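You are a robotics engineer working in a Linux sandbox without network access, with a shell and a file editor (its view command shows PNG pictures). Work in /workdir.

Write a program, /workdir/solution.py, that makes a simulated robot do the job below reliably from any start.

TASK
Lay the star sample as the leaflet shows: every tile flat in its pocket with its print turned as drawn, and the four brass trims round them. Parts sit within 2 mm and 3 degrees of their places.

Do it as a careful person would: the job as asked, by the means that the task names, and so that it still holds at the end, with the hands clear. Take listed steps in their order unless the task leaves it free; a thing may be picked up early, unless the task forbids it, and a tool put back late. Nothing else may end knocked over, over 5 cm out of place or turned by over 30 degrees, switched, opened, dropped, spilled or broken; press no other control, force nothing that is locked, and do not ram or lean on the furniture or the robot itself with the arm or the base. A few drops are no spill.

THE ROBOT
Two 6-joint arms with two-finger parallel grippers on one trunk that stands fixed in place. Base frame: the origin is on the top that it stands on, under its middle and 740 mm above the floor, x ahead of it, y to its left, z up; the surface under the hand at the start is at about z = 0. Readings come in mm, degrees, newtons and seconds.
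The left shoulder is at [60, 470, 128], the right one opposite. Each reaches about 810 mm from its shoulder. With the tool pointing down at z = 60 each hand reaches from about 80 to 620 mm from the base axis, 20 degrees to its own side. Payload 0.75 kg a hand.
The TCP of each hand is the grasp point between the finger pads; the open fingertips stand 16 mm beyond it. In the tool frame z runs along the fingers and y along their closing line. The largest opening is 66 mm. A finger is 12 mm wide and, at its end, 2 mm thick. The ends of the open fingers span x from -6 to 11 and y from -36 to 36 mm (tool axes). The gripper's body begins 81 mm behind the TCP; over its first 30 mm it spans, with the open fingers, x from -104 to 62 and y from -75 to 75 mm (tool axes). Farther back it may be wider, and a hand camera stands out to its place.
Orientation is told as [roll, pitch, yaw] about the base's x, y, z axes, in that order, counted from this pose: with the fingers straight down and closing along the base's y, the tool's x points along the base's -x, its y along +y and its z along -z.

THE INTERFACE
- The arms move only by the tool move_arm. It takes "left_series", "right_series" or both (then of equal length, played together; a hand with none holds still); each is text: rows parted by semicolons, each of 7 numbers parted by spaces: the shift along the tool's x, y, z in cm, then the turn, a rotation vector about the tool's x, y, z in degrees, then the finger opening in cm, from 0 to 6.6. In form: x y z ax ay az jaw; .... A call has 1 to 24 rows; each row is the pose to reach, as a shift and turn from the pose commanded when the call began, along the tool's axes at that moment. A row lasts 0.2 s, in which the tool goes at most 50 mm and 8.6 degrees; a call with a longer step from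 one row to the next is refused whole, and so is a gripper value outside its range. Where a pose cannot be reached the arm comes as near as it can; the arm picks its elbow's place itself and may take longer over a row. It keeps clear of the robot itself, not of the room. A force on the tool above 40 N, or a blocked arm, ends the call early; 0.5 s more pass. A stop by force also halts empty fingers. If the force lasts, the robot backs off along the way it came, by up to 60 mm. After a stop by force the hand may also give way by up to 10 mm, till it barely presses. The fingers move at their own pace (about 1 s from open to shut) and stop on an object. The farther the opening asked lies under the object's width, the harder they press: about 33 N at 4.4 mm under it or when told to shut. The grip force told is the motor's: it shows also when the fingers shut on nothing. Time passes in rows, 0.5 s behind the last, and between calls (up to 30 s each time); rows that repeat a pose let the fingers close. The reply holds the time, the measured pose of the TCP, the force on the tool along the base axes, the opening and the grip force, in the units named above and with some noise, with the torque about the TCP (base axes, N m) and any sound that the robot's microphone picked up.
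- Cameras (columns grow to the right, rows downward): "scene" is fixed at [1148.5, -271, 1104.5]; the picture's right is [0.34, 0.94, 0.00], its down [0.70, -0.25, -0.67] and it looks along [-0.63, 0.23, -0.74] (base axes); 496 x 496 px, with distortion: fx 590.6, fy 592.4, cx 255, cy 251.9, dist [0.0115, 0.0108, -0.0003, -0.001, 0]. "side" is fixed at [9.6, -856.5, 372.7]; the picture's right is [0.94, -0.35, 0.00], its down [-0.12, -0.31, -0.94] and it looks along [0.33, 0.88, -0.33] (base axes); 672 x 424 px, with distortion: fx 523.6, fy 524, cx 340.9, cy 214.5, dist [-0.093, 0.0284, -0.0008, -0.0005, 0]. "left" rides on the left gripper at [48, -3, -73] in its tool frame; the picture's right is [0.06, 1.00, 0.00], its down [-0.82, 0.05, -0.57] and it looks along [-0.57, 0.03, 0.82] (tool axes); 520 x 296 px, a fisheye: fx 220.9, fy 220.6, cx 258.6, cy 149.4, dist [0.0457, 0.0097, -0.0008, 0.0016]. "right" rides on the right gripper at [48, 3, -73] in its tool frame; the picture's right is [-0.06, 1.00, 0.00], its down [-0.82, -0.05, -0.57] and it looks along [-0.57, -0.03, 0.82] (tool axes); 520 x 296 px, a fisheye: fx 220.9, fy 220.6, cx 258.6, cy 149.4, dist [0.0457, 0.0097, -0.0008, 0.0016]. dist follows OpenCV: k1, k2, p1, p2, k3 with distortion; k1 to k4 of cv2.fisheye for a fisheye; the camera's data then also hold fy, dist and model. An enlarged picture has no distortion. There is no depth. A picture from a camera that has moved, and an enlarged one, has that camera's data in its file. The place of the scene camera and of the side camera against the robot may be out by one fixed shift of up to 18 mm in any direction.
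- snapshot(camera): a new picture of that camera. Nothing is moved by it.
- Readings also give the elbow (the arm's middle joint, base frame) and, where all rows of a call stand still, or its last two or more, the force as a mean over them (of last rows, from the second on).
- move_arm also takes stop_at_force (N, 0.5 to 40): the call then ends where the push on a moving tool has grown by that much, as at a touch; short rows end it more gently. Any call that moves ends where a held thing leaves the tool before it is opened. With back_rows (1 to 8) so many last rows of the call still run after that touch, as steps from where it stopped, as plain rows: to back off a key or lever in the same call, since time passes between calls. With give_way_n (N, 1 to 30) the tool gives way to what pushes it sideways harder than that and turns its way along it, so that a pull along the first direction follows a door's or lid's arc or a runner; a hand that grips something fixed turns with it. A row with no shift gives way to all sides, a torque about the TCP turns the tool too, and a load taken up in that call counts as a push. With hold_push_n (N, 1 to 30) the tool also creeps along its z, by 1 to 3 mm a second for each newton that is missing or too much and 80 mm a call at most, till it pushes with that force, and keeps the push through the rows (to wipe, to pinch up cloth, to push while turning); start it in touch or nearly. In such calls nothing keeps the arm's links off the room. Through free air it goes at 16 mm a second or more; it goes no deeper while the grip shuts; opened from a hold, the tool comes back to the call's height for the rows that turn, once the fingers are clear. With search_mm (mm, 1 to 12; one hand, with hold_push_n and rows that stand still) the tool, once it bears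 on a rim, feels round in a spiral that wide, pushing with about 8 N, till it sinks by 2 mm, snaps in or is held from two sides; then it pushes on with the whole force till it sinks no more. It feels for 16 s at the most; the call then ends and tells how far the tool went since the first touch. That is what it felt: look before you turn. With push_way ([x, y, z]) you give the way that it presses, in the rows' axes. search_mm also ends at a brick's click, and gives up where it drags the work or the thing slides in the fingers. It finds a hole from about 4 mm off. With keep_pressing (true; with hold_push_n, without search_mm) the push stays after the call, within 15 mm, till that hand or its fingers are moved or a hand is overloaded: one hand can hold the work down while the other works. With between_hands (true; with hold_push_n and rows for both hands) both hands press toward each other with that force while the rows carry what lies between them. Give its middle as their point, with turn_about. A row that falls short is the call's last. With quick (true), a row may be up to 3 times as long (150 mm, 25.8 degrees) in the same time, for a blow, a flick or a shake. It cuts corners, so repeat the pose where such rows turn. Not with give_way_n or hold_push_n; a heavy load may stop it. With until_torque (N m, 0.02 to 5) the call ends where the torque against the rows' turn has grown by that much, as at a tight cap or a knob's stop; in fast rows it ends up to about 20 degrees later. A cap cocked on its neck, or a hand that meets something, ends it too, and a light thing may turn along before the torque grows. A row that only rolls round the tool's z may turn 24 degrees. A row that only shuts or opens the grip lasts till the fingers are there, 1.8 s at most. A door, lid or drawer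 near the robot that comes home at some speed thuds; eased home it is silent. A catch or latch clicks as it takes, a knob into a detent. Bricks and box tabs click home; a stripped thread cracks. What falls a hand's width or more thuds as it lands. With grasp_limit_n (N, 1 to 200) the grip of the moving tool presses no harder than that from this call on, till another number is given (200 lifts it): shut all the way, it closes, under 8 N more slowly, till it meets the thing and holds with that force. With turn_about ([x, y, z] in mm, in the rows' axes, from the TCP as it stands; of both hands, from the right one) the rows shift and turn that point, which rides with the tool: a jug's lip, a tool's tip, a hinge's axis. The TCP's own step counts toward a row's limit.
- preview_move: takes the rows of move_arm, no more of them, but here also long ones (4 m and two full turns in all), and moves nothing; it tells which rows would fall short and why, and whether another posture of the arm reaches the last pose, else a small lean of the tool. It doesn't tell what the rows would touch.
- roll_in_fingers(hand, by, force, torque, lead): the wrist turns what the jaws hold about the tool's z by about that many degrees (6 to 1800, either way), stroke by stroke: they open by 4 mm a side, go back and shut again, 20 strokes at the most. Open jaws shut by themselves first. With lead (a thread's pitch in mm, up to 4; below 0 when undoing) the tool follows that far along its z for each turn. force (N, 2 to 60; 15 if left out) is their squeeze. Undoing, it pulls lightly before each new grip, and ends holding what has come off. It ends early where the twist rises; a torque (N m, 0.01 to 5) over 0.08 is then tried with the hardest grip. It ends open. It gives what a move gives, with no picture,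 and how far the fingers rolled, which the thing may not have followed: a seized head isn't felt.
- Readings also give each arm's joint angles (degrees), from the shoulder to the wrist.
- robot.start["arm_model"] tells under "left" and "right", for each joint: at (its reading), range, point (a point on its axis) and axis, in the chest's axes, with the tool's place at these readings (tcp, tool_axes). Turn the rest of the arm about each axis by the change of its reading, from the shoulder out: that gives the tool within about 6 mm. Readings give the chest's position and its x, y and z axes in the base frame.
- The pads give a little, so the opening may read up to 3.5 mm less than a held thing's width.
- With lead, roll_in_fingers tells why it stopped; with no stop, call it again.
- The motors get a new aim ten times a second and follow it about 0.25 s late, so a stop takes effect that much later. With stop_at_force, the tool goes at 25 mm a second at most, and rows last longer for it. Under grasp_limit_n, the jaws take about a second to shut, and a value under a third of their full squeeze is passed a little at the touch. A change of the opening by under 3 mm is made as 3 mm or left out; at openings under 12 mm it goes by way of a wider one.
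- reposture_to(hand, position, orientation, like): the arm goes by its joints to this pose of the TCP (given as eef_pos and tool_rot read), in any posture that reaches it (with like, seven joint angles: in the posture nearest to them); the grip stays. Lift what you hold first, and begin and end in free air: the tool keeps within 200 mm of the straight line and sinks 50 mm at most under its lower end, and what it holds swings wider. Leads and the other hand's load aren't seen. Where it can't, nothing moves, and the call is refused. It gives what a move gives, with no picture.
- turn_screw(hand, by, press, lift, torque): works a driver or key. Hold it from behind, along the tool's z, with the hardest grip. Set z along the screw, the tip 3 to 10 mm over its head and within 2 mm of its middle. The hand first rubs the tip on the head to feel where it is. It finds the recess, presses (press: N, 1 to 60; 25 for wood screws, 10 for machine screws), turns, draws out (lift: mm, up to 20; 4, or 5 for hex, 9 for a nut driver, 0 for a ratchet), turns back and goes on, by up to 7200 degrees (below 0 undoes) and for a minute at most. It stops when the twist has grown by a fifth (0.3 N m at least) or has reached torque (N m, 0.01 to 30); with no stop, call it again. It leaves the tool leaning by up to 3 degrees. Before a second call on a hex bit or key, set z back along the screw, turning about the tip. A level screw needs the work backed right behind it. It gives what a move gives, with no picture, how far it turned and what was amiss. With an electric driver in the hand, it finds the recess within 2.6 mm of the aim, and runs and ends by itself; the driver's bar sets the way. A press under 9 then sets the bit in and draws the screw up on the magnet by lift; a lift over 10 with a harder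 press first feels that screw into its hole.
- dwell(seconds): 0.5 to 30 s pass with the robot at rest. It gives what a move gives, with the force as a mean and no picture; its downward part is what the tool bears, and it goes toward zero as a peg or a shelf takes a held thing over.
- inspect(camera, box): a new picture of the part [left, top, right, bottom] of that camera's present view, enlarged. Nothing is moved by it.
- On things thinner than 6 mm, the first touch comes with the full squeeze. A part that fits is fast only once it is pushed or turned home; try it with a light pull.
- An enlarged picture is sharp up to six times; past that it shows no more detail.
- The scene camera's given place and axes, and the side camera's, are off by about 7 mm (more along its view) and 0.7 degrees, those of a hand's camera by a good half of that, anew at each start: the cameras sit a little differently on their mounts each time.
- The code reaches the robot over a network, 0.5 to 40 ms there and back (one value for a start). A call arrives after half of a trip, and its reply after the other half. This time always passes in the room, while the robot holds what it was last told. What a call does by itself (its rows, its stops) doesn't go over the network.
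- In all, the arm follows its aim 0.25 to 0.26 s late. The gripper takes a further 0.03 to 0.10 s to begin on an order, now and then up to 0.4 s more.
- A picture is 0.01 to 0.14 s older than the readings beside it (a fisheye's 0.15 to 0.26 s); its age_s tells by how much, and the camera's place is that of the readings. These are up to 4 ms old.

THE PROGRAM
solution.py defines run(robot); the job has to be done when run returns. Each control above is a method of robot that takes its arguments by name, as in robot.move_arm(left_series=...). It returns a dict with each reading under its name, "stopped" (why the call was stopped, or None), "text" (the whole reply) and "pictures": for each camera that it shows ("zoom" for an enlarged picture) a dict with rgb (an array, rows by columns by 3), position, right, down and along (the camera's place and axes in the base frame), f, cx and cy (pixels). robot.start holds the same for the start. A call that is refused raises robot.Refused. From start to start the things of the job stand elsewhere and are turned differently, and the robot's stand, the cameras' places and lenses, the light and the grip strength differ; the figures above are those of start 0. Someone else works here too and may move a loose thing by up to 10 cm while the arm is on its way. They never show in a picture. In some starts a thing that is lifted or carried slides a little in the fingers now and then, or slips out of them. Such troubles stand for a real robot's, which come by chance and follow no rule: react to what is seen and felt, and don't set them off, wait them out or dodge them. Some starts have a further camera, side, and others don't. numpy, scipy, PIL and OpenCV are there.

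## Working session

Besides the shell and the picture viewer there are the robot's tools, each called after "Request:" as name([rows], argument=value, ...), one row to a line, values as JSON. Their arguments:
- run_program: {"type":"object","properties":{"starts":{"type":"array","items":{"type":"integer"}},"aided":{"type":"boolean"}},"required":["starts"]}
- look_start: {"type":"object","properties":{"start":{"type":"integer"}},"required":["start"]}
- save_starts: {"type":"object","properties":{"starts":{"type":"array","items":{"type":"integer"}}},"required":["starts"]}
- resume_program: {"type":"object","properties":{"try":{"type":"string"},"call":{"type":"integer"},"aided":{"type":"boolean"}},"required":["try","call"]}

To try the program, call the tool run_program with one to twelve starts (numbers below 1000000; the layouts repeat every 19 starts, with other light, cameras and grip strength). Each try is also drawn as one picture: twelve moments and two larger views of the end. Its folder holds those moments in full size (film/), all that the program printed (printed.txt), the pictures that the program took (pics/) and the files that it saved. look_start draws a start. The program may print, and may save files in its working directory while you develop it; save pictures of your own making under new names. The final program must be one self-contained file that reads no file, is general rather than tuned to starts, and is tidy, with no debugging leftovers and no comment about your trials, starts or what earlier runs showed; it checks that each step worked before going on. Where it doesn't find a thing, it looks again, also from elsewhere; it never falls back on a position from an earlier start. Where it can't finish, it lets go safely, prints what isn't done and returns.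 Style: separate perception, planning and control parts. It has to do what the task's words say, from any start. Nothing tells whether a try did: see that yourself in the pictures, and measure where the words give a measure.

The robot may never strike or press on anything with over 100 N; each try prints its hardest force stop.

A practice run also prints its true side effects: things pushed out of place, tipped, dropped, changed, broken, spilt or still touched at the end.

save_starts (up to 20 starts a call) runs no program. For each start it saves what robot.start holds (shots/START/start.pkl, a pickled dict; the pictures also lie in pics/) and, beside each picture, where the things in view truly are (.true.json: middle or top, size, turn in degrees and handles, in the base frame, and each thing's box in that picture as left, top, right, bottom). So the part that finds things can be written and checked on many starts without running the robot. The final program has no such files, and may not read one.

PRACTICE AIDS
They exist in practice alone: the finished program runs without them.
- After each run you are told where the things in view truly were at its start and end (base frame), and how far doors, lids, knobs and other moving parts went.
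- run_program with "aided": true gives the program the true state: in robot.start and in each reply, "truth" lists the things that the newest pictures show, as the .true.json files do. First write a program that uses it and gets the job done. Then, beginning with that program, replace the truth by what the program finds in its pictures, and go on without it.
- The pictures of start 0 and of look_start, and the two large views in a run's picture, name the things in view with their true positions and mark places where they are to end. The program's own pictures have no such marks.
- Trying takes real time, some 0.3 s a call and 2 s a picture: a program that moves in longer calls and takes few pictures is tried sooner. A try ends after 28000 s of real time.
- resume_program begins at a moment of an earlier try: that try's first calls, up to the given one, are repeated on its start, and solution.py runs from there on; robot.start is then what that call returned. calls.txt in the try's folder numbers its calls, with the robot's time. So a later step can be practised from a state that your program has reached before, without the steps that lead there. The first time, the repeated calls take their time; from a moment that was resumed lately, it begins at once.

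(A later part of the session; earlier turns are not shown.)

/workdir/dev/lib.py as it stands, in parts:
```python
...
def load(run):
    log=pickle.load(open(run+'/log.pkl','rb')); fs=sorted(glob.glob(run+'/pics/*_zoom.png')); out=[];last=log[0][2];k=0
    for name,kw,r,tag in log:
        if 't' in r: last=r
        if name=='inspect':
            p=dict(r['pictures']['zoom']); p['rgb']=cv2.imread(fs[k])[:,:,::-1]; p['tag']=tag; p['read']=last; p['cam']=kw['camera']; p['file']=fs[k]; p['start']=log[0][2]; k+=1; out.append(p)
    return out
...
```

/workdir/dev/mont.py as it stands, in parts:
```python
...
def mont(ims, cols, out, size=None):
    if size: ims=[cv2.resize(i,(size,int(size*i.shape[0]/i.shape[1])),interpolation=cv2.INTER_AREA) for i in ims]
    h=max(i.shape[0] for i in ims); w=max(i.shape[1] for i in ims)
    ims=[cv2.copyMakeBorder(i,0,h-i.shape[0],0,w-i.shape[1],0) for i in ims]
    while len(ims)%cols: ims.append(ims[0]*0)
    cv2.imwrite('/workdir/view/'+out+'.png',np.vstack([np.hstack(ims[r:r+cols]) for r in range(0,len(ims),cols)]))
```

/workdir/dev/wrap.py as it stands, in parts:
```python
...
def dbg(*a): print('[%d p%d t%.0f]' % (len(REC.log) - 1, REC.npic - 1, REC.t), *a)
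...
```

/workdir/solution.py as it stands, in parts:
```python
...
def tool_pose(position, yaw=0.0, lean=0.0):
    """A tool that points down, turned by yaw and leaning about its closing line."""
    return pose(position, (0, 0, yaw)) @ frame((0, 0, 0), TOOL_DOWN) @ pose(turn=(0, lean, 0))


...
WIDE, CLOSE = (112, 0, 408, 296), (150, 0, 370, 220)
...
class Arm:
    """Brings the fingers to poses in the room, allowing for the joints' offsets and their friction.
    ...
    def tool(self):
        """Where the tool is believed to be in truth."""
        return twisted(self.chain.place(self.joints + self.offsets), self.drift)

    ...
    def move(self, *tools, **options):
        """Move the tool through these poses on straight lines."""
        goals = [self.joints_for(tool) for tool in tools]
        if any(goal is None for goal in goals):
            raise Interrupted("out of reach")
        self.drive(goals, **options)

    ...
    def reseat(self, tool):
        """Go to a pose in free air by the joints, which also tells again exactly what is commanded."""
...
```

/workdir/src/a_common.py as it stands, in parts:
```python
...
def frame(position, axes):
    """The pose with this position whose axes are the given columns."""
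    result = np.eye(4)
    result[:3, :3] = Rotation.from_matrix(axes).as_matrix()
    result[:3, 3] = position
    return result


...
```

```bash
cd /workdir/dev; cat lib.py wrap.py x1.py x2.py x3.py mont.py j1.py; ls ../shots ../view | head -80
```

```text
import glob,pickle,sys,os,time
for _f in sorted(glob.glob('/workdir/src/[a-z]_*.py')): exec(compile(open(_f).read(),_f,'exec'))
from mont import mont
from scipy.optimize import least_squares
np.set_printoptions(precision=2,suppress=True,linewidth=200)
def load(run):
    log=pickle.load(open(run+'/log.pkl','rb')); fs=sorted(glob.glob(run+'/pics/*_zoom.png')); out=[];last=log[0][2];k=0
    for name,kw,r,tag in log:
        if 't' in r: last=r
        if name=='inspect':
            p=dict(r['pictures']['zoom']); p['rgb']=cv2.imread(fs[k])[:,:,::-1]; p['tag']=tag; p['read']=last; p['cam']=kw['camera']; p['file']=fs[k]; p['start']=log[0][2]; k+=1; out.append(p)
    return out
def read_pose(r,side): return frame(r[side+'_eef_pos'],Rotation.from_euler('xyz',r[side+'_tool_rot'],degrees=True).as_matrix()@TOOL_DOWN)
def mkview(p,fix=np.eye(4),white=(1,1,1)):
    T=read_pose(p['read'],p['cam']); C=frame(p['position'],np.array([p['right'],p['down'],p['along']]).T)
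    return View(p,fix@inverse(T)@C,T,p['read'][p['cam']+'_grip_width'],white)
def draw(view,found,s=1.5,gamma=0.7):
    im=cv2.resize((255*np.clip(view.rgb[:,:,::-1]/255,0,1)**gamma).astype(np.uint8),None,fx=s,fy=s,interpolation=cv2.INTER_CUBIC)
    for e in found.values():
        err,_,pts=e.errors(); u=view.project(pts)
        for a,b,r in zip(u,e.pixels,err):
            c=(0,255,0) if abs(r)<0.6 else (0,255,255) if abs(r)<1.2 else (0,0,255)
            cv2.circle(im,tuple((((a+.5)*s-.5)*16).astype(int)),16,c,-1,cv2.LINE_AA,4)
    return im
RUNS=sorted(glob.glob('/workdir/runs/009_*'))
import json
def dataset(tags):
    """yields (K, side, tag, view with predicted tool, truth things)"""
    OUT=pickle.load(open('/workdir/dev/g1.pkl','rb'))
    for run in RUNS:
        K=run.split('start')[1]; tr=json.load(open(f'/workdir/shots/{K}/pics/000_scene.true.json'))['things']; ps=load(run)
        G=pose((*tr[0]['centre'][:2],0),(0,0,wrapped(tr[0]['yaw'],90)))
        for side in ('left','right'):
            os_=[o for o in OUT if o['K']==K and o['side']==side]; ch=Chain(ps[0]['start'],side); fix=os_[0]['fix']
            A=[];b=[]
            for o in os_:
                T,J=ch.forward(o['q']); d=ch.solve(o['T'],o['q'])-o['q']; W=np.diag([1,1,1,3,3,3.]); A.append(W@J); b.append(W@J@d)
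            off=np.linalg.lstsq(np.vstack(A),np.concatenate(b),rcond=None)[0]
            p0=[p for p in ps if p['file']==os_[0]['file']][0]; v=mkview(p0,fix); v.tool=os_[0]['T']
            X=carry(G,[((i-1.5)*53,(j-1.5)*53,14) for i in range(4) for j in range(4)]); X=X[v.shows(X,v.cover([]),30)]
            w=np.median(v.sample(v.project(X)[None])[0],0); lum=w.mean(); w=w/w.mean()
            for p in ps:
                if p['cam']==side and p['tag'] in tags:
                    v=mkview(p,fix,w); q=ch.solve(v.tool,np.array(p['read'][side+'_joint angles'])[Chain.JOINTS]); v.tool=ch.place(q+off); v.white=w; v.lum=lum; v.G=G
                    yield K,side,p['tag'],v,tr
def overlay(v,things,s=1.0):
    im=draw(v,{},s)
    for t in things:
        sh=t.shape; P=carry(t.pose,sh.point); sight=(v.camera[:3,3]-P)@t.pose[:3,:3]; use=((sh.first*sight).sum(1)>0)!=((sh.second*sight).sum(1)>0); use&=v.in_camera(P)[:,2]>10
        c=dict(centre=(0,0,255),point=(0,255,0),corner=(255,0,255),trim=(255,255,0),grid=(0,255,255)).get(t.kind,(255,255,255))
        for a in v.project(P[use]): cv2.circle(im,tuple((((a+.5)*s-.5)*16).astype(int)),10,c,-1,cv2.LINE_AA,4)
    return im
def joint_log(run,side):
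    """per move call: (index, rows of commanded joints, joints before, joints after)"""
    log=pickle.load(open(run+'/log.pkl','rb')); ch=Chain(log[0][2],side); C=read_pose(log[0][2],side); out=[]
    def jq(r): return ch.solve(read_pose(r,side),np.array(r[side+'_joint angles'])[Chain.JOINTS])
    q=jq(log[0][2])
    for i,(name,kw,r,tag) in enumerate(log):
        if name=='reposture_to' and kw['hand']==side: C=frame(kw['position'],Rotation.from_euler('xyz',kw['orientation'],degrees=True).as_matrix()@TOOL_DOWN); q=jq(r)
        if name=='move_arm' and side+'_series' in kw:
            rows=np.array([[float(v) for v in x.split()] for x in kw[side+'_series'].split(';')]); P=[C@pose(x[:3]*10,x[3:6]) for x in rows]; C=P[-1]; q1=jq(r)
            out.append((i,np.array([ch.solve(p,q1) for p in P[-4:]]),q,q1,r)); q=q1
    return out

# ---------------- development wrapper ----------------
import pickle, time, traceback
np.set_printoptions(precision=2, suppress=True, linewidth=200)
class Rec:
    def __init__(s, robot):
        s.robot = robot; s.log = [('start', {}, s.strip(robot.start), None)]; s.start = robot.start; s.Refused = robot.Refused; s.tag = None; s.npic = 0; s.fits = []; s.t = 0
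    def strip(s, r):
        d = dict(r); d['pictures'] = {c: {k: v for k, v in p.items() if k != 'rgb'} for c, p in r.get('pictures', {}).items()}
        d.pop('text', None)
        return d
    def __getattr__(s, name):
        def f(**kw):
            r = getattr(s.robot, name)(**kw)
            if name == 'inspect': s.npic += 1
            s.t = r.get('t', s.t)
            s.log.append((name, kw, s.strip(r), s.tag)); return r
        return f
    def save(s): pickle.dump(s.log, open('log.pkl', 'wb')); pickle.dump(s.fits, open('fits.pkl', 'wb'))
REC = None
def dbg(*a): print('[%d p%d t%.0f]' % (len(REC.log) - 1, REC.npic - 1, REC.t), *a)
_look = Arm.look
def look(self, *a, **k):
    v = _look(self, *a, **k); v.number = REC.npic - 1; v.side = self.side; v.white = self.white; return v
Arm.look = look
_fit = fit
def fit(view, things, *a, **k):
    before = view.tool.copy(); f = _fit(view, things, *a, **k)
    REC.fits.append(dict(n=getattr(view, 'number', -1), side=getattr(view, 'side', None), white=getattr(view, 'white', None), before=before, tool=view.tool.copy(), mount=view.mount, opening=view.opening, things=[(t.kind, t.pose.copy(), f[t].count(), f[t].expected) for t in things]))
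    return f
_run = globals().get('experiment') or run
def run(robot):
    global REC
    REC = Rec(robot); t0 = time.process_time()
    try: _run(REC)
    except Exception: print(traceback.format_exc())
    finally: print('cpu %.0f s, sim %.0f s, calls %d, pictures %d' % (time.process_time() - t0, REC.t, len(REC.log), REC.npic)); REC.save()
def survey(robot, arms):
    for arm in arms: arm.reseat(tool_pose((*arm.tool[:2, 3], 260)))
    for arm in arms: arm.move(tool_pose((230, arm.outward * 400, 260)))
    sightings, grid = [], None
    for arm in arms:
        arm.move(tool_pose((230, arm.outward * 30, 230))); view = arm.look(); views = [view]
        g = Thing('grid', find_grid(view))
        fit(view, [g], (20, 14, 10, 6), tool=stiffness(30, 5), paints=['rim']); f = fit(view, [g], (5, 3, 2), tool=stiffness(30, 5))
        X = carry(g.pose, [((i - 1.5) * 53, (j - 1.5) * 53, 14) for i in range(4) for j in range(4)]); X = X[view.shows(X, view.cover([]), 30)]
        w = np.median(view.sample(view.project(X)[None])[0], 0); arm.white = w / w.mean()
        arm.locate(view.tool); seen = [(arm, arm.joints, inverse(g.pose) @ view.tool)]; dbg(arm.side, 'grid', g.position, yaw_of(g.pose), f[g].share())
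        for dx, dy, yaw in ((-90, 70, 0), (-10, 40, 90), (40, 80, -120)):
            arm.move(tool_pose(g.position + (dx, arm.outward * dy, 110), arm.outward * yaw)); view = arm.look(); views.append(view); b = view.tool
            f = fit(view, [g], (30, 20, 12, 8, 5, 3, 2), tool=stiffness(10, 2)); dbg(twist_between(b, view.tool), f[g].share())
            arm.locate(view.tool); seen.append((arm, arm.joints, inverse(g.pose) @ view.tool))
        view.rgb = np.mean([v.rgb for v in views], 0); arm.mount_error = fit_fingers(view); dbg('mount', twist_between(np.eye(4), arm.mount_error))
        sightings += [(a, q, T @ inverse(arm.mount_error)) for a, q, T in seen]
        arm.move(tool_pose((230, arm.outward * 400, 260)))
    G, offsets = calibrate(sightings, g.pose)
    for arm in arms: arm.offsets, arm.drift = offsets[arm], np.zeros(6); dbg(arm.side, arm.offsets, arm.lag.ravel())
    dbg('grid', G[:2, 3], yaw_of(G))
    for a, q, T in sightings: dbg(twist_between(a.chain.place(q + a.offsets), G @ T))
    return Thing('grid', G)
def experiment(robot):
    arms = [Arm(robot, s) for s in ('left', 'right')]
    grid = survey(robot, arms); rng = np.random.default_rng(1)
    tol = np.array([.3, .3, .6, 1., 1., .3])
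    for arm in arms:
        for k in range(5):
            p = grid.position + (rng.uniform(-80, 80), arm.outward * rng.uniform(-20, 80), 50); yaw = rng.choice([0, 90, -90]); T = tool_pose(p, yaw)
            if arm.joints_for(T) is None: continue
            arm.move(tool_pose(p + (0, 0, 15), yaw)); dbg('arrive', arm.miss(tool_pose(p + (0, 0, 15), yaw), FINGERTIP))
            for rep in range(3):
                view = arm.look(CLOSE); b = view.tool; f = fit(view, [grid], (12, 8, 5, 3, 2), tool=stiffness(3, .7)); arm.locate(view.tool)
                n = len(robot.log); m0 = arm.miss(T, FINGERTIP); ok = arm.settle(T, tol)
                dbg('   innov', twist_between(b @ pose(FINGERTIP), view.tool @ pose(FINGERTIP)), 'share %.2f' % f[grid].share(), 'miss', m0, 'calls', len(robot.log) - n, ok)
            arm.move(tool_pose(p + (0, 0, 30), yaw))
        dbg(arm.lag.ravel())
        arm.move(tool_pose((230, arm.outward * 400, 260))); arm.drift = np.zeros(6)
def experiment(robot):
    arm = Arm(robot, 'right'); left = Arm(robot, 'left'); left.reseat(tool_pose((260, 300, 240)))
    arm.reseat(tool_pose((*arm.tool[:2, 3], 240))); arm.move(tool_pose((340, 0, 90)))
    def call(rows, **k):
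        r = robot.move_arm(right_series='; '.join(' '.join('%.4f' % v for v in (*x, 6.6)) for x in rows), **k); arm.read(r); return arm.joints.copy()
    def series(name, f, n=16, **k):
        q = [arm.joints.copy()] + [call(f(i), **k) for i in range(n)]; d = np.diff(q, axis=0)
        dbg(name, 'rms', np.sqrt((d ** 2).mean(0)), 'J5-J3', (d[:, 4] - d[:, 2]).round(1))
    Z = [0] * 6
    def S(x=0, y=0, z=0, a=0, b=0, c=0): return [x, y, z, a, b, c]
    for a in (0.05, 0.12, 0.25, 0.45, 0.7, 1.2, 4): series('rot%g' % a, lambda i: [S(c=a * (-1) ** i)])
    series('outback1.2', lambda i: [S(c=1.2), Z, Z])
    series('hold1.2', lambda i: [S(c=1.2 * (-1) ** i)] * 3)
    series('ramp1.2', lambda i: [S(c=.12 * k * (-1) ** i) for k in range(1, 11)])
    series('zero', lambda i: [Z])
    series('0.01mm', lambda i: [S(z=.001 * (-1) ** i)])
    series('y1mm', lambda i: [S(x=.1 * (-1) ** i)])
    series('y3mm', lambda i: [S(x=.3 * (-1) ** i)])
    series('y6mm', lambda i: [S(x=.6 * (-1) ** i)])
import sys, cv2, numpy as np
def mont(ims, cols, out, size=None):
    if size: ims=[cv2.resize(i,(size,int(size*i.shape[0]/i.shape[1])),interpolation=cv2.INTER_AREA) for i in ims]
    h=max(i.shape[0] for i in ims); w=max(i.shape[1] for i in ims)
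    ims=[cv2.copyMakeBorder(i,0,h-i.shape[0],0,w-i.shape[1],0) for i in ims]
    while len(ims)%cols: ims.append(ims[0]*0)
    cv2.imwrite('/workdir/view/'+out+'.png',np.vstack([np.hstack(ims[r:r+cols]) for r in range(0,len(ims),cols)]))
from lib import *
L=joint_log(sys.argv[1],sys.argv[2])
for i,c,q0,q1,r in L:
    if int(sys.argv[3])<=i<=int(sys.argv[4]): print(i,'push',(c[-2]-q0),'moved',q1-q0,'lag',c[-2]-q1,'rest',(c[-1]-q1)[1:3])
../shots:
0
1
10
11
12
13
14
15
16
17
18
2
3
4
5
6
7
8
9

../view:
a.png
b.png
c1.png
c2.png
f1.png
g1.png
g2.png
m1.png
m2.png
m3.png
s0_left.png
s0_right.png
s0_scene.png
s0_side.png
scenes0.png
scenes1.png
t1.png
t2.png
t4.png
```

View /workdir/view/s0_scene.png

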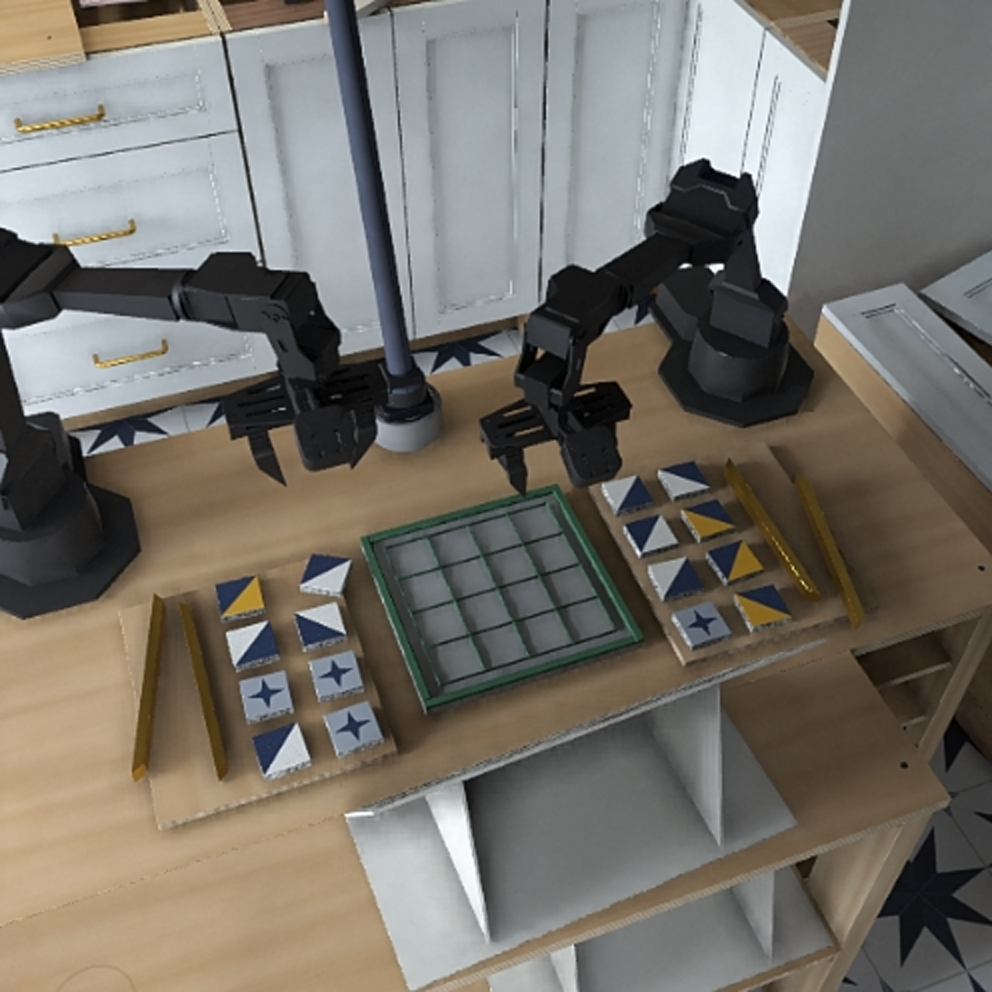

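```bash
cd /workdir; ls shots/1 shots/1/pics; python3 -c "
import json
d=json.load(open('shots/1/pics/000_scene.true.json')); print(d.keys()); 
for t in d['things']: print(t)
"; for k in 0 1 2 3 4 5 6 7 8 9 10 11 12 13 14 15 16 17 18; do echo -n "$k: "; ls shots/$k/pics/*.png | xargs -n1 basename | tr '\n' ' '; echo; done
```

```text
shots/1:
pics
start.pkl

shots/1/pics:
000_left.json
000_left.png
000_left.true.json
000_right.json
000_right.png
000_right.true.json
000_scene.json
000_scene.png
000_scene.true.json
000_side.json
000_side.png
000_side.true.json
dict_keys(['time_s', 'things'])
{'name': 'tile setting grid', 'centre': [317.0, 12.0, 10.0], 'size': [260.0, 260.0, 20.0], 'yaw': -84.0, 'tilt': 0, 'foot_top_z': [0.0, 20.0], 'box': [194, 254, 315, 359]}
{'name': 'point tile', 'centre': [235.0, 223.0, 18.0], 'size': [50.0, 50.0, 12.0], 'yaw': -180.0, 'tilt': 0, 'foot_top_z': [12.0, 24.0], 'box': [322, 262, 345, 280]}
{'name': 'point tile', 'centre': [307.0, 223.0, 18.0], 'size': [50.0, 50.0, 12.0], 'yaw': 1.0, 'tilt': 0, 'foot_top_z': [12.0, 24.0], 'box': [326, 284, 350, 305]}
{'name': 'point tile', 'centre': [379.0, 223.0, 18.0], 'size': [50.0, 50.0, 12.0], 'yaw': 177.0, 'tilt': 0, 'foot_top_z': [12.0, 24.0], 'box': [331, 310, 355, 332]}
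{'name': 'corner tile', 'centre': [451.0, 224.0, 18.0], 'size': [50.0, 50.0, 12.0], 'yaw': 2.0, 'tilt': 0, 'foot_top_z': [12.0, 24.0], 'box': [334, 337, 361, 362]}
{'name': 'point tile', 'centre': [234.0, 301.0, 18.0], 'size': [50.0, 50.0, 12.0], 'yaw': -90.0, 'tilt': 0, 'foot_top_z': [12.0, 24.0], 'box': [352, 261, 377, 280]}
{'name': 'centre tile', 'centre': [306.0, 301.0, 18.0], 'size': [50.0, 50.0, 12.0], 'yaw': 93.0, 'tilt': 0, 'foot_top_z': [12.0, 24.0], 'box': [357, 284, 383, 305]}
{'name': 'centre tile', 'centre': [378.0, 301.0, 18.0], 'size': [50.0, 50.0, 12.0], 'yaw': -176.0, 'tilt': 0, 'foot_top_z': [12.0, 24.0], 'box': [362, 309, 390, 332]}
{'name': 'centre tile', 'centre': [450.0, 302.0, 18.0], 'size': [50.0, 50.0, 12.0], 'yaw': 88.0, 'tilt': 0, 'foot_top_z': [12.0, 24.0], 'box': [369, 337, 396, 360]}
{'name': 'point tile', 'centre': [232.0, -192.0, 18.0], 'size': [50.0, 50.0, 12.0], 'yaw': 0.0, 'tilt': 0, 'foot_top_z': [12.0, 24.0], 'box': [157, 263, 180, 283]}
{'name': 'point tile', 'centre': [304.0, -192.0, 18.0], 'size': [50.0, 50.0, 12.0], 'yaw': 89.0, 'tilt': 0, 'foot_top_z': [12.0, 24.0], 'box': [153, 287, 178, 307]}
{'name': 'corner tile', 'centre': [376.0, -192.0, 18.0], 'size': [50.0, 50.0, 12.0], 'yaw': 178.0, 'tilt': 0, 'foot_top_z': [12.0, 24.0], 'box': [149, 312, 175, 334]}
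{'name': 'corner tile', 'centre': [448.0, -192.0, 18.0], 'size': [50.0, 50.0, 12.0], 'yaw': 92.0, 'tilt': 0, 'foot_top_z': [12.0, 24.0], 'box': [146, 340, 171, 365]}
{'name': 'centre tile', 'centre': [232.0, -270.0, 18.0], 'size': [50.0, 50.0, 12.0], 'yaw': 177.0, 'tilt': 0, 'foot_top_z': [12.0, 24.0], 'box': [126, 264, 150, 283]}
{'name': 'point tile', 'centre': [304.0, -270.0, 18.0], 'size': [50.0, 50.0, 12.0], 'yaw': 180.0, 'tilt': 0, 'foot_top_z': [12.0, 24.0], 'box': [121, 288, 146, 308]}
{'name': 'corner tile', 'centre': [376.0, -270.0, 18.0], 'size': [50.0, 50.0, 12.0], 'yaw': 87.0, 'tilt': 0, 'foot_top_z': [12.0, 24.0], 'box': [115, 313, 142, 335]}
0: 000_left.png 000_right.png 000_scene.png 000_side.png 
1: 000_left.png 000_right.png 000_scene.png 000_side.png 
2: 000_left.png 000_right.png 000_scene.png 000_side.png 
3: 000_left.png 000_right.png 000_scene.png 000_side.png 
4: 000_left.png 000_right.png 000_scene.png 000_side.png 
5: 000_left.png 000_right.png 000_scene.png 000_side.png 
6: 000_left.png 000_right.png 000_scene.png 000_side.png 
7: 000_left.png 000_right.png 000_scene.png 000_side.png 
8: 000_left.png 000_right.png 000_scene.png 000_side.png 
9: 000_left.png 000_right.png 000_scene.png 000_side.png 
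10: 000_left.png 000_right.png 000_scene.png 000_side.png 
11: 000_left.png 000_right.png 000_scene.png 000_side.png 
12: 000_left.png 000_right.png 000_scene.png 000_side.png 
13: 000_left.png 000_right.png 000_scene.png 000_side.png 
14: 000_left.png 000_right.png 000_scene.png 000_side.png 
15: 000_left.png 000_right.png 000_scene.png 000_side.png 
16: 000_left.png 000_right.png 000_scene.png 000_side.png 
17: 000_left.png 000_right.png 000_scene.png 000_side.png 
18: 000_left.png 000_right.png 000_scene.png 000_side.png 
```

```bash
cd /workdir/dev; cat > m3.py <<'E'
from lib import *
ims=[]
for k in range(19):
    s=pickle.load(open(f'/workdir/shots/{k}/start.pkl','rb')); p=s['pictures']['scene']
    C=frame(p['position'],np.array([p['right'],p['down'],p['along']]).T)
    xs=np.arange(100,640,1.5); ys=np.arange(-560,560,1.5)
    X,Y=np.meshgrid(xs,ys,indexing='ij'); P=np.stack([X,Y,np.full_like(X,20)],-1)
    L=(P-C[:3,3])@C[:3,:3]; u=(L[...,:2]/L[...,2:]*p['f']+[p['cx'],p['cy']]).astype(np.float32)
    im=cv2.remap(p['rgb'][:,:,::-1],u[...,0],u[...,1],cv2.INTER_CUBIC); im=np.ascontiguousarray(im)
    cv2.putText(im,str(k),(5,25),0,0.9,(0,0,255),2); ims.append(im)
mont(ims[:10],2,'a'); mont(ims[10:],2,'b')
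E
python3 m3.py
```

```text
(no output)
```

View /workdir/view/a.png

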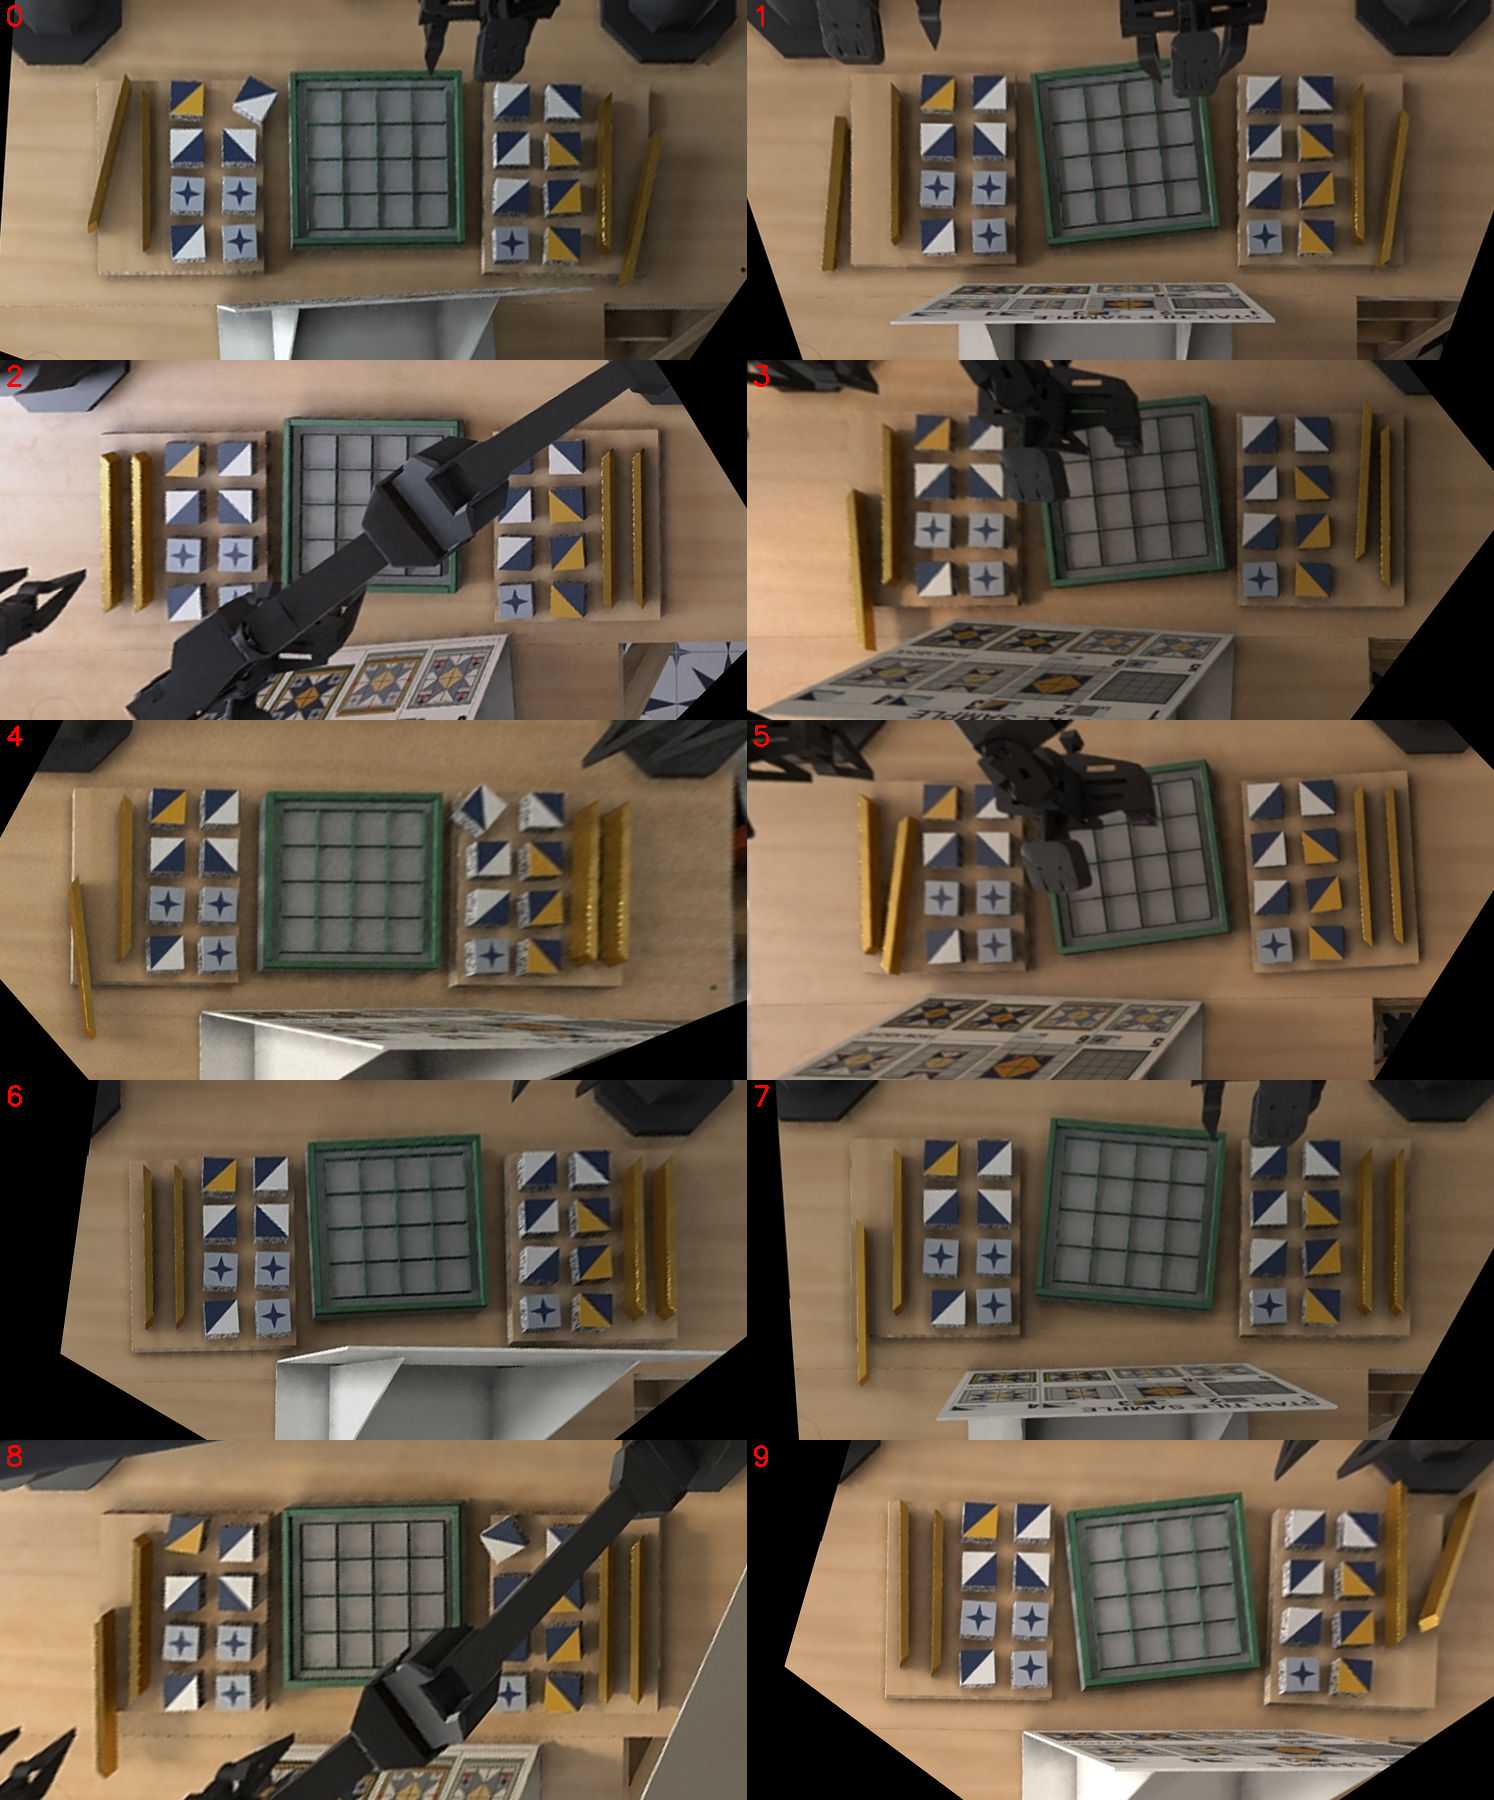

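View /workdir/view/b.png

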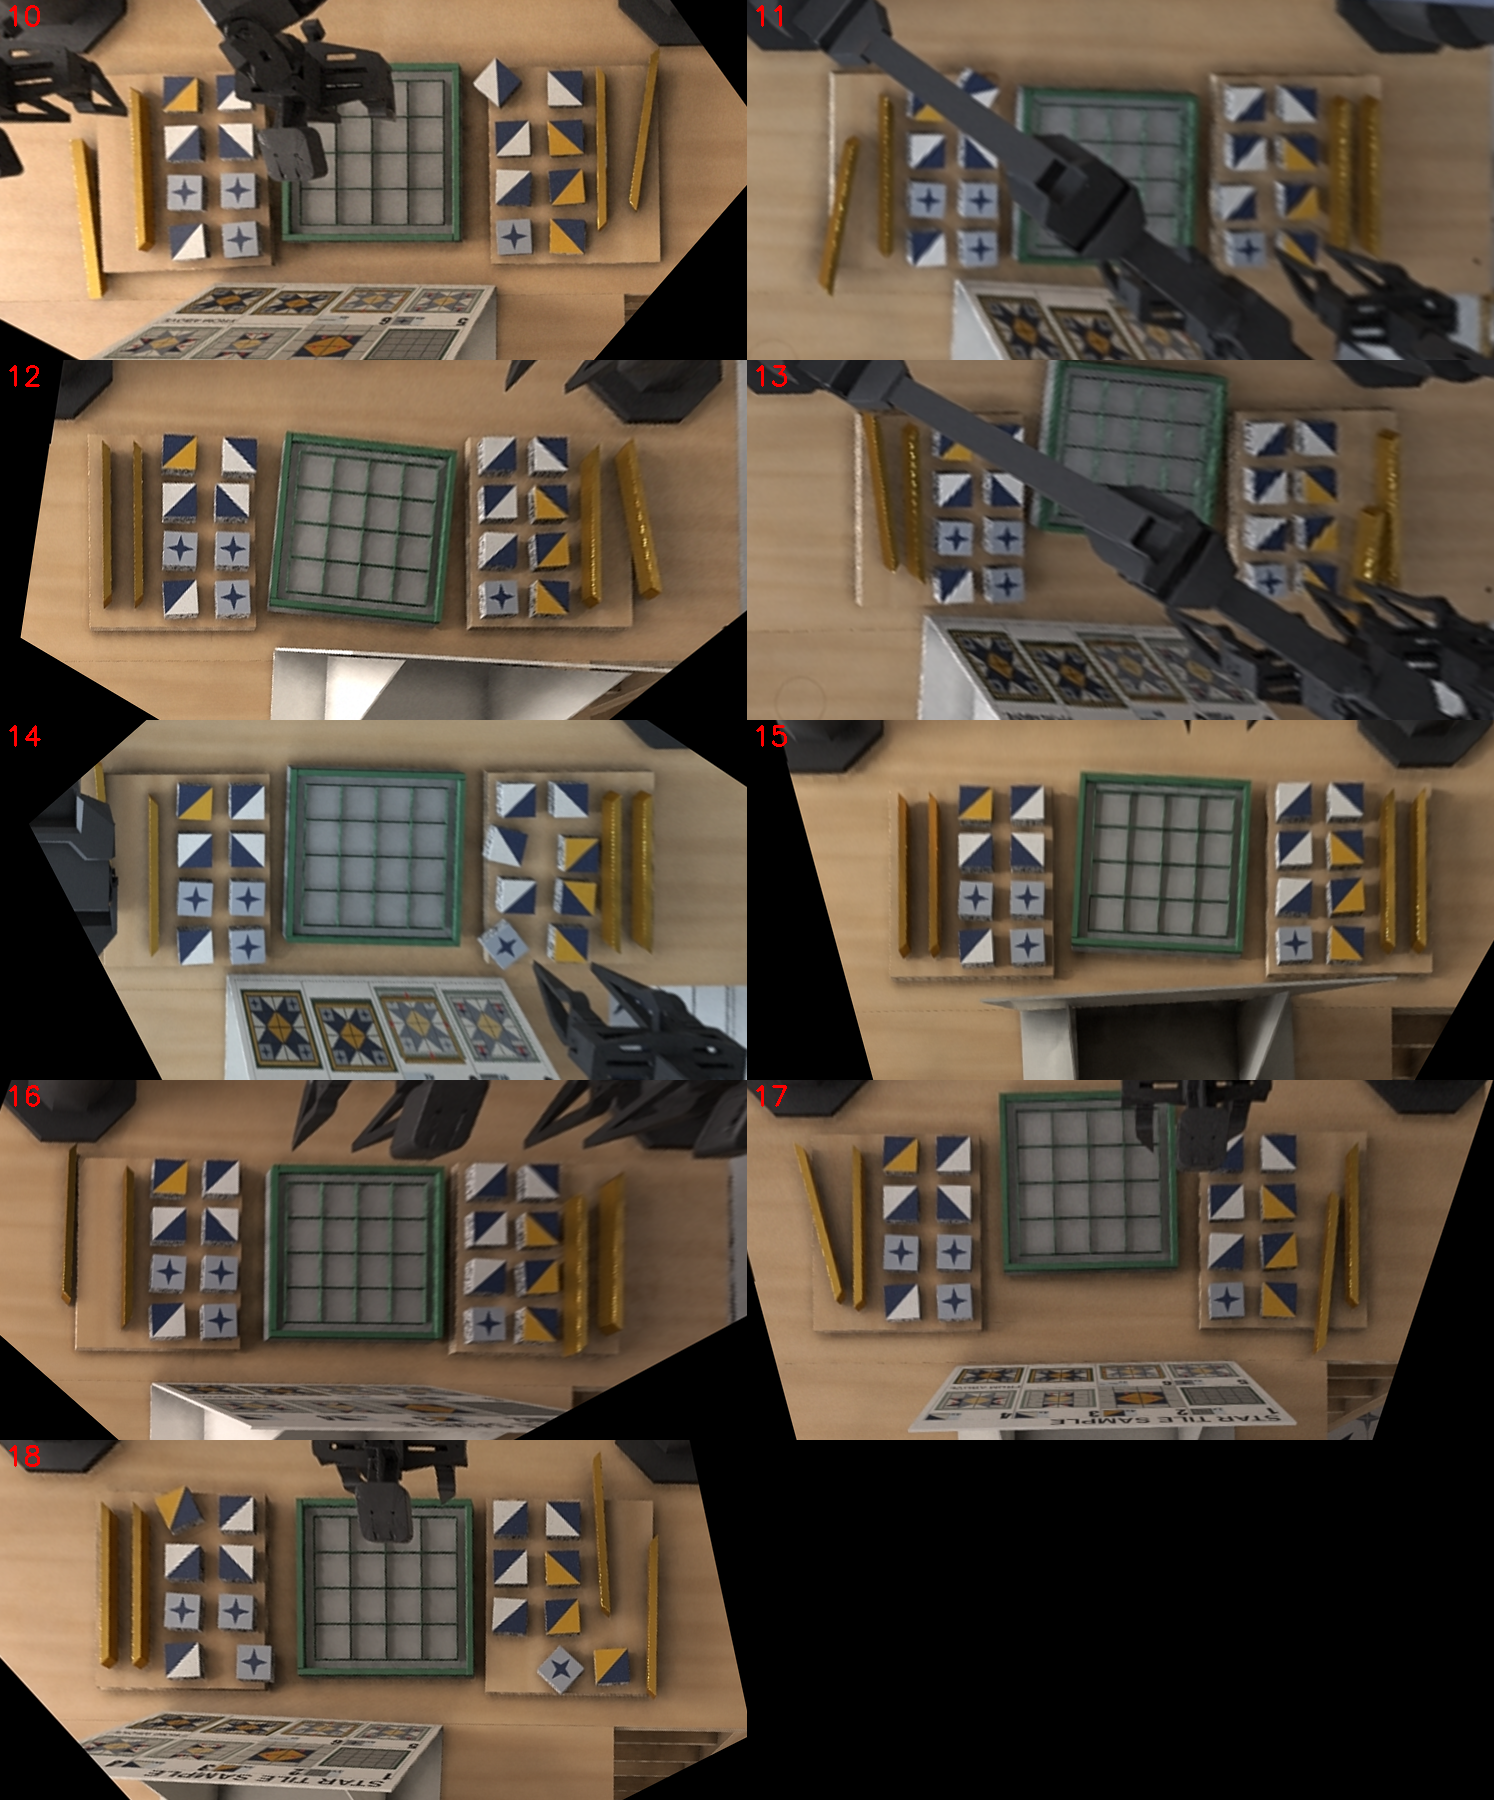

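```bash
cd /workdir/dev; cat > x4.py <<'E'
def experiment(robot):
    arms = [Arm(robot, s) for s in ('left', 'right')]
    for arm in arms: arm.reseat(tool_pose((*arm.tool[:2, 3], 260)))
    seen = {}
    for arm in arms:
        for p, yaw in (((260, 420, 200), 0), ((340, 400, 110), 90), ((300, 430, 90), 0)):
            arm.move(tool_pose((p[0], arm.outward * p[1], p[2]), arm.outward * yaw))
            r = robot.inspect(camera=arm.side, box=list(WIDE))
            for t in r.get('truth', []):
                if 'trim' in t['name']: seen[tuple(t['centre'])] = t
            dbg(len(r.get('truth', [])))
    for t in seen.values(): print({k: v for k, v in t.items() if k != 'box'})
E
cat ../src/[a-z]_*.py x4.py wrap.py > ../solution.py
```

```text
(no output)
```

Request:
run_program(starts=[1], aided=true)

```text
start 1: the program ran to its end; ended at 26 s after 14 calls; force stops 0; side effects: none; picture: runs/014_start1/film.png
truly, at the start (base frame, mm): tile setting grid middle [317.0, 12.0, 10.0], turned -84.0 degrees; point tile middle [235.0, 223.0, 18.0], turned -180.0 degrees; point tile middle [307.0, 223.0, 18.0], turned 1.0 degrees; point tile middle [379.0, 223.0, 18.0], turned 177.0 degrees; corner tile middle [451.0, 224.0, 18.0], turned 2.0 degrees; point tile middle [234.0, 301.0, 18.0], turned -90.0 degrees; centre tile middle [306.0, 301.0, 18.0], turned 93.0 degrees; centre tile middle [378.0, 301.0, 18.0], turned -176.0 degrees; centre tile middle [450.0, 302.0, 18.0], turned 88.0 degrees; point tile middle [232.0, -192.0, 18.0], turned 0.0 degrees; point tile middle [304.0, -192.0, 18.0], turned 89.0 degrees; corner tile middle [376.0, -192.0, 18.0], turned 178.0 degrees; corner tile middle [448.0, -192.0, 18.0], turned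 92.0 degrees; centre tile middle [232.0, -270.0, 18.0], turned 177.0 degrees; point tile middle [304.0, -270.0, 18.0], turned 180.0 degrees; corner tile middle [376.0, -270.0, 18.0], turned 87.0 degrees
truly, at the end (base frame, mm): tile setting grid middle [317.0, 12.0, 10.0], turned -84.0 degrees; point tile middle [235.0, 223.0, 18.0], turned -180.0 degrees; point tile middle [307.0, 223.0, 18.0], turned 1.0 degrees; point tile middle [379.0, 223.0, 18.0], turned 177.0 degrees; corner tile middle [451.0, 224.0, 18.0], turned 2.0 degrees; point tile middle [234.0, 301.0, 18.0], turned -90.0 degrees; centre tile middle [306.0, 301.0, 18.0], turned 93.0 degrees; centre tile middle [378.0, 301.0, 18.0], turned -176.0 degrees; centre tile middle [450.0, 302.0, 18.0], turned 88.0 degrees; point tile middle [232.0, -192.0, 18.0], turned 0.0 degrees; point tile middle [304.0, -192.0, 18.0], turned 89.0 degrees; corner tile middle [376.0, -192.0, 18.0], turned 178.0 degrees; corner tile middle [448.0, -192.0, 18.0], turned 92.0 degrees; centre tile middle [232.0, -270.0, 18.0], turned 177.0 degrees; point tile middle [304.0, -270.0, 18.0], turned 180.0 degrees; corner tile middle [376.0, -270.0, 18.0], turned 87.0 degrees
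[4 p0 t6] 16
[6 p1 t10] 16
[8 p2 t14] 16
[10 p3 t18] 16
[12 p4 t22] 16
[14 p5 t26] 16
cpu 0 s, sim 26 s, calls 15, pictures 6
```

```bash
cd /workdir/dev; ls ../runs/014_start1 ../runs/014_start1/pics; python3 -c "
from lib import *
log=pickle.load(open('../runs/014_start1/log.pkl','rb'))
for n,k,r,t in log:
    if n=='inspect': print([(x['name'][:3],x.get('box')) for x in r['truth']][:16])
ims=[cv2.imread(f) for f in sorted(glob.glob('../runs/014_start1/pics/*zoom.png'))]
mont(ims,3,'a')
"
```

```text
../runs/014_start1:
calls.txt
film
film.png
fits.pkl
log.pkl
pics
printed.txt
solution.py

../runs/014_start1/pics:
000_left.json
000_left.png
000_right.json
000_right.png
000_scene.json
000_scene.png
000_side.json
000_side.png
005_zoom.json
005_zoom.png
007_zoom.json
007_zoom.png
010_zoom.json
010_zoom.png
012_zoom.json
012_zoom.png
015_zoom.json
015_zoom.png
017_zoom.json
017_zoom.png
[('til', None), ('poi', None), ('poi', None), ('poi', None), ('cor', None), ('poi', None), ('cen', None), ('cen', None), ('cen', None), ('poi', None), ('poi', None), ('cor', None), ('cor', None), ('cen', None), ('poi', None), ('cor', None)]
[('til', None), ('poi', None), ('poi', None), ('poi', None), ('cor', None), ('poi', None), ('cen', None), ('cen', None), ('cen', None), ('poi', None), ('poi', None), ('cor', None), ('cor', None), ('cen', None), ('poi', None), ('cor', None)]
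[('til', None), ('poi', None), ('poi', None), ('poi', None), ('cor', None), ('poi', None), ('cen', None), ('cen', None), ('cen', None), ('poi', None), ('poi', None), ('cor', None), ('cor', None), ('cen', None), ('poi', None), ('cor', None)]
[('til', None), ('poi', None), ('poi', None), ('poi', None), ('cor', None), ('poi', None), ('cen', None), ('cen', None), ('cen', None), ('poi', None), ('poi', None), ('cor', None), ('cor', None), ('cen', None), ('poi', None), ('cor', None)]
[('til', None), ('poi', None), ('poi', None), ('poi', None), ('cor', None), ('poi', None), ('cen', None), ('cen', None), ('cen', None), ('poi', None), ('poi', None), ('cor', None), ('cor', None), ('cen', None), ('poi', None), ('cor', None)]
[('til', None), ('poi', None), ('poi', None), ('poi', None), ('cor', None), ('poi', None), ('cen', None), ('cen', None), ('cen', None), ('poi', None), ('poi', None), ('cor', None), ('cor', None), ('cen', None), ('poi', None), ('cor', None)]
```

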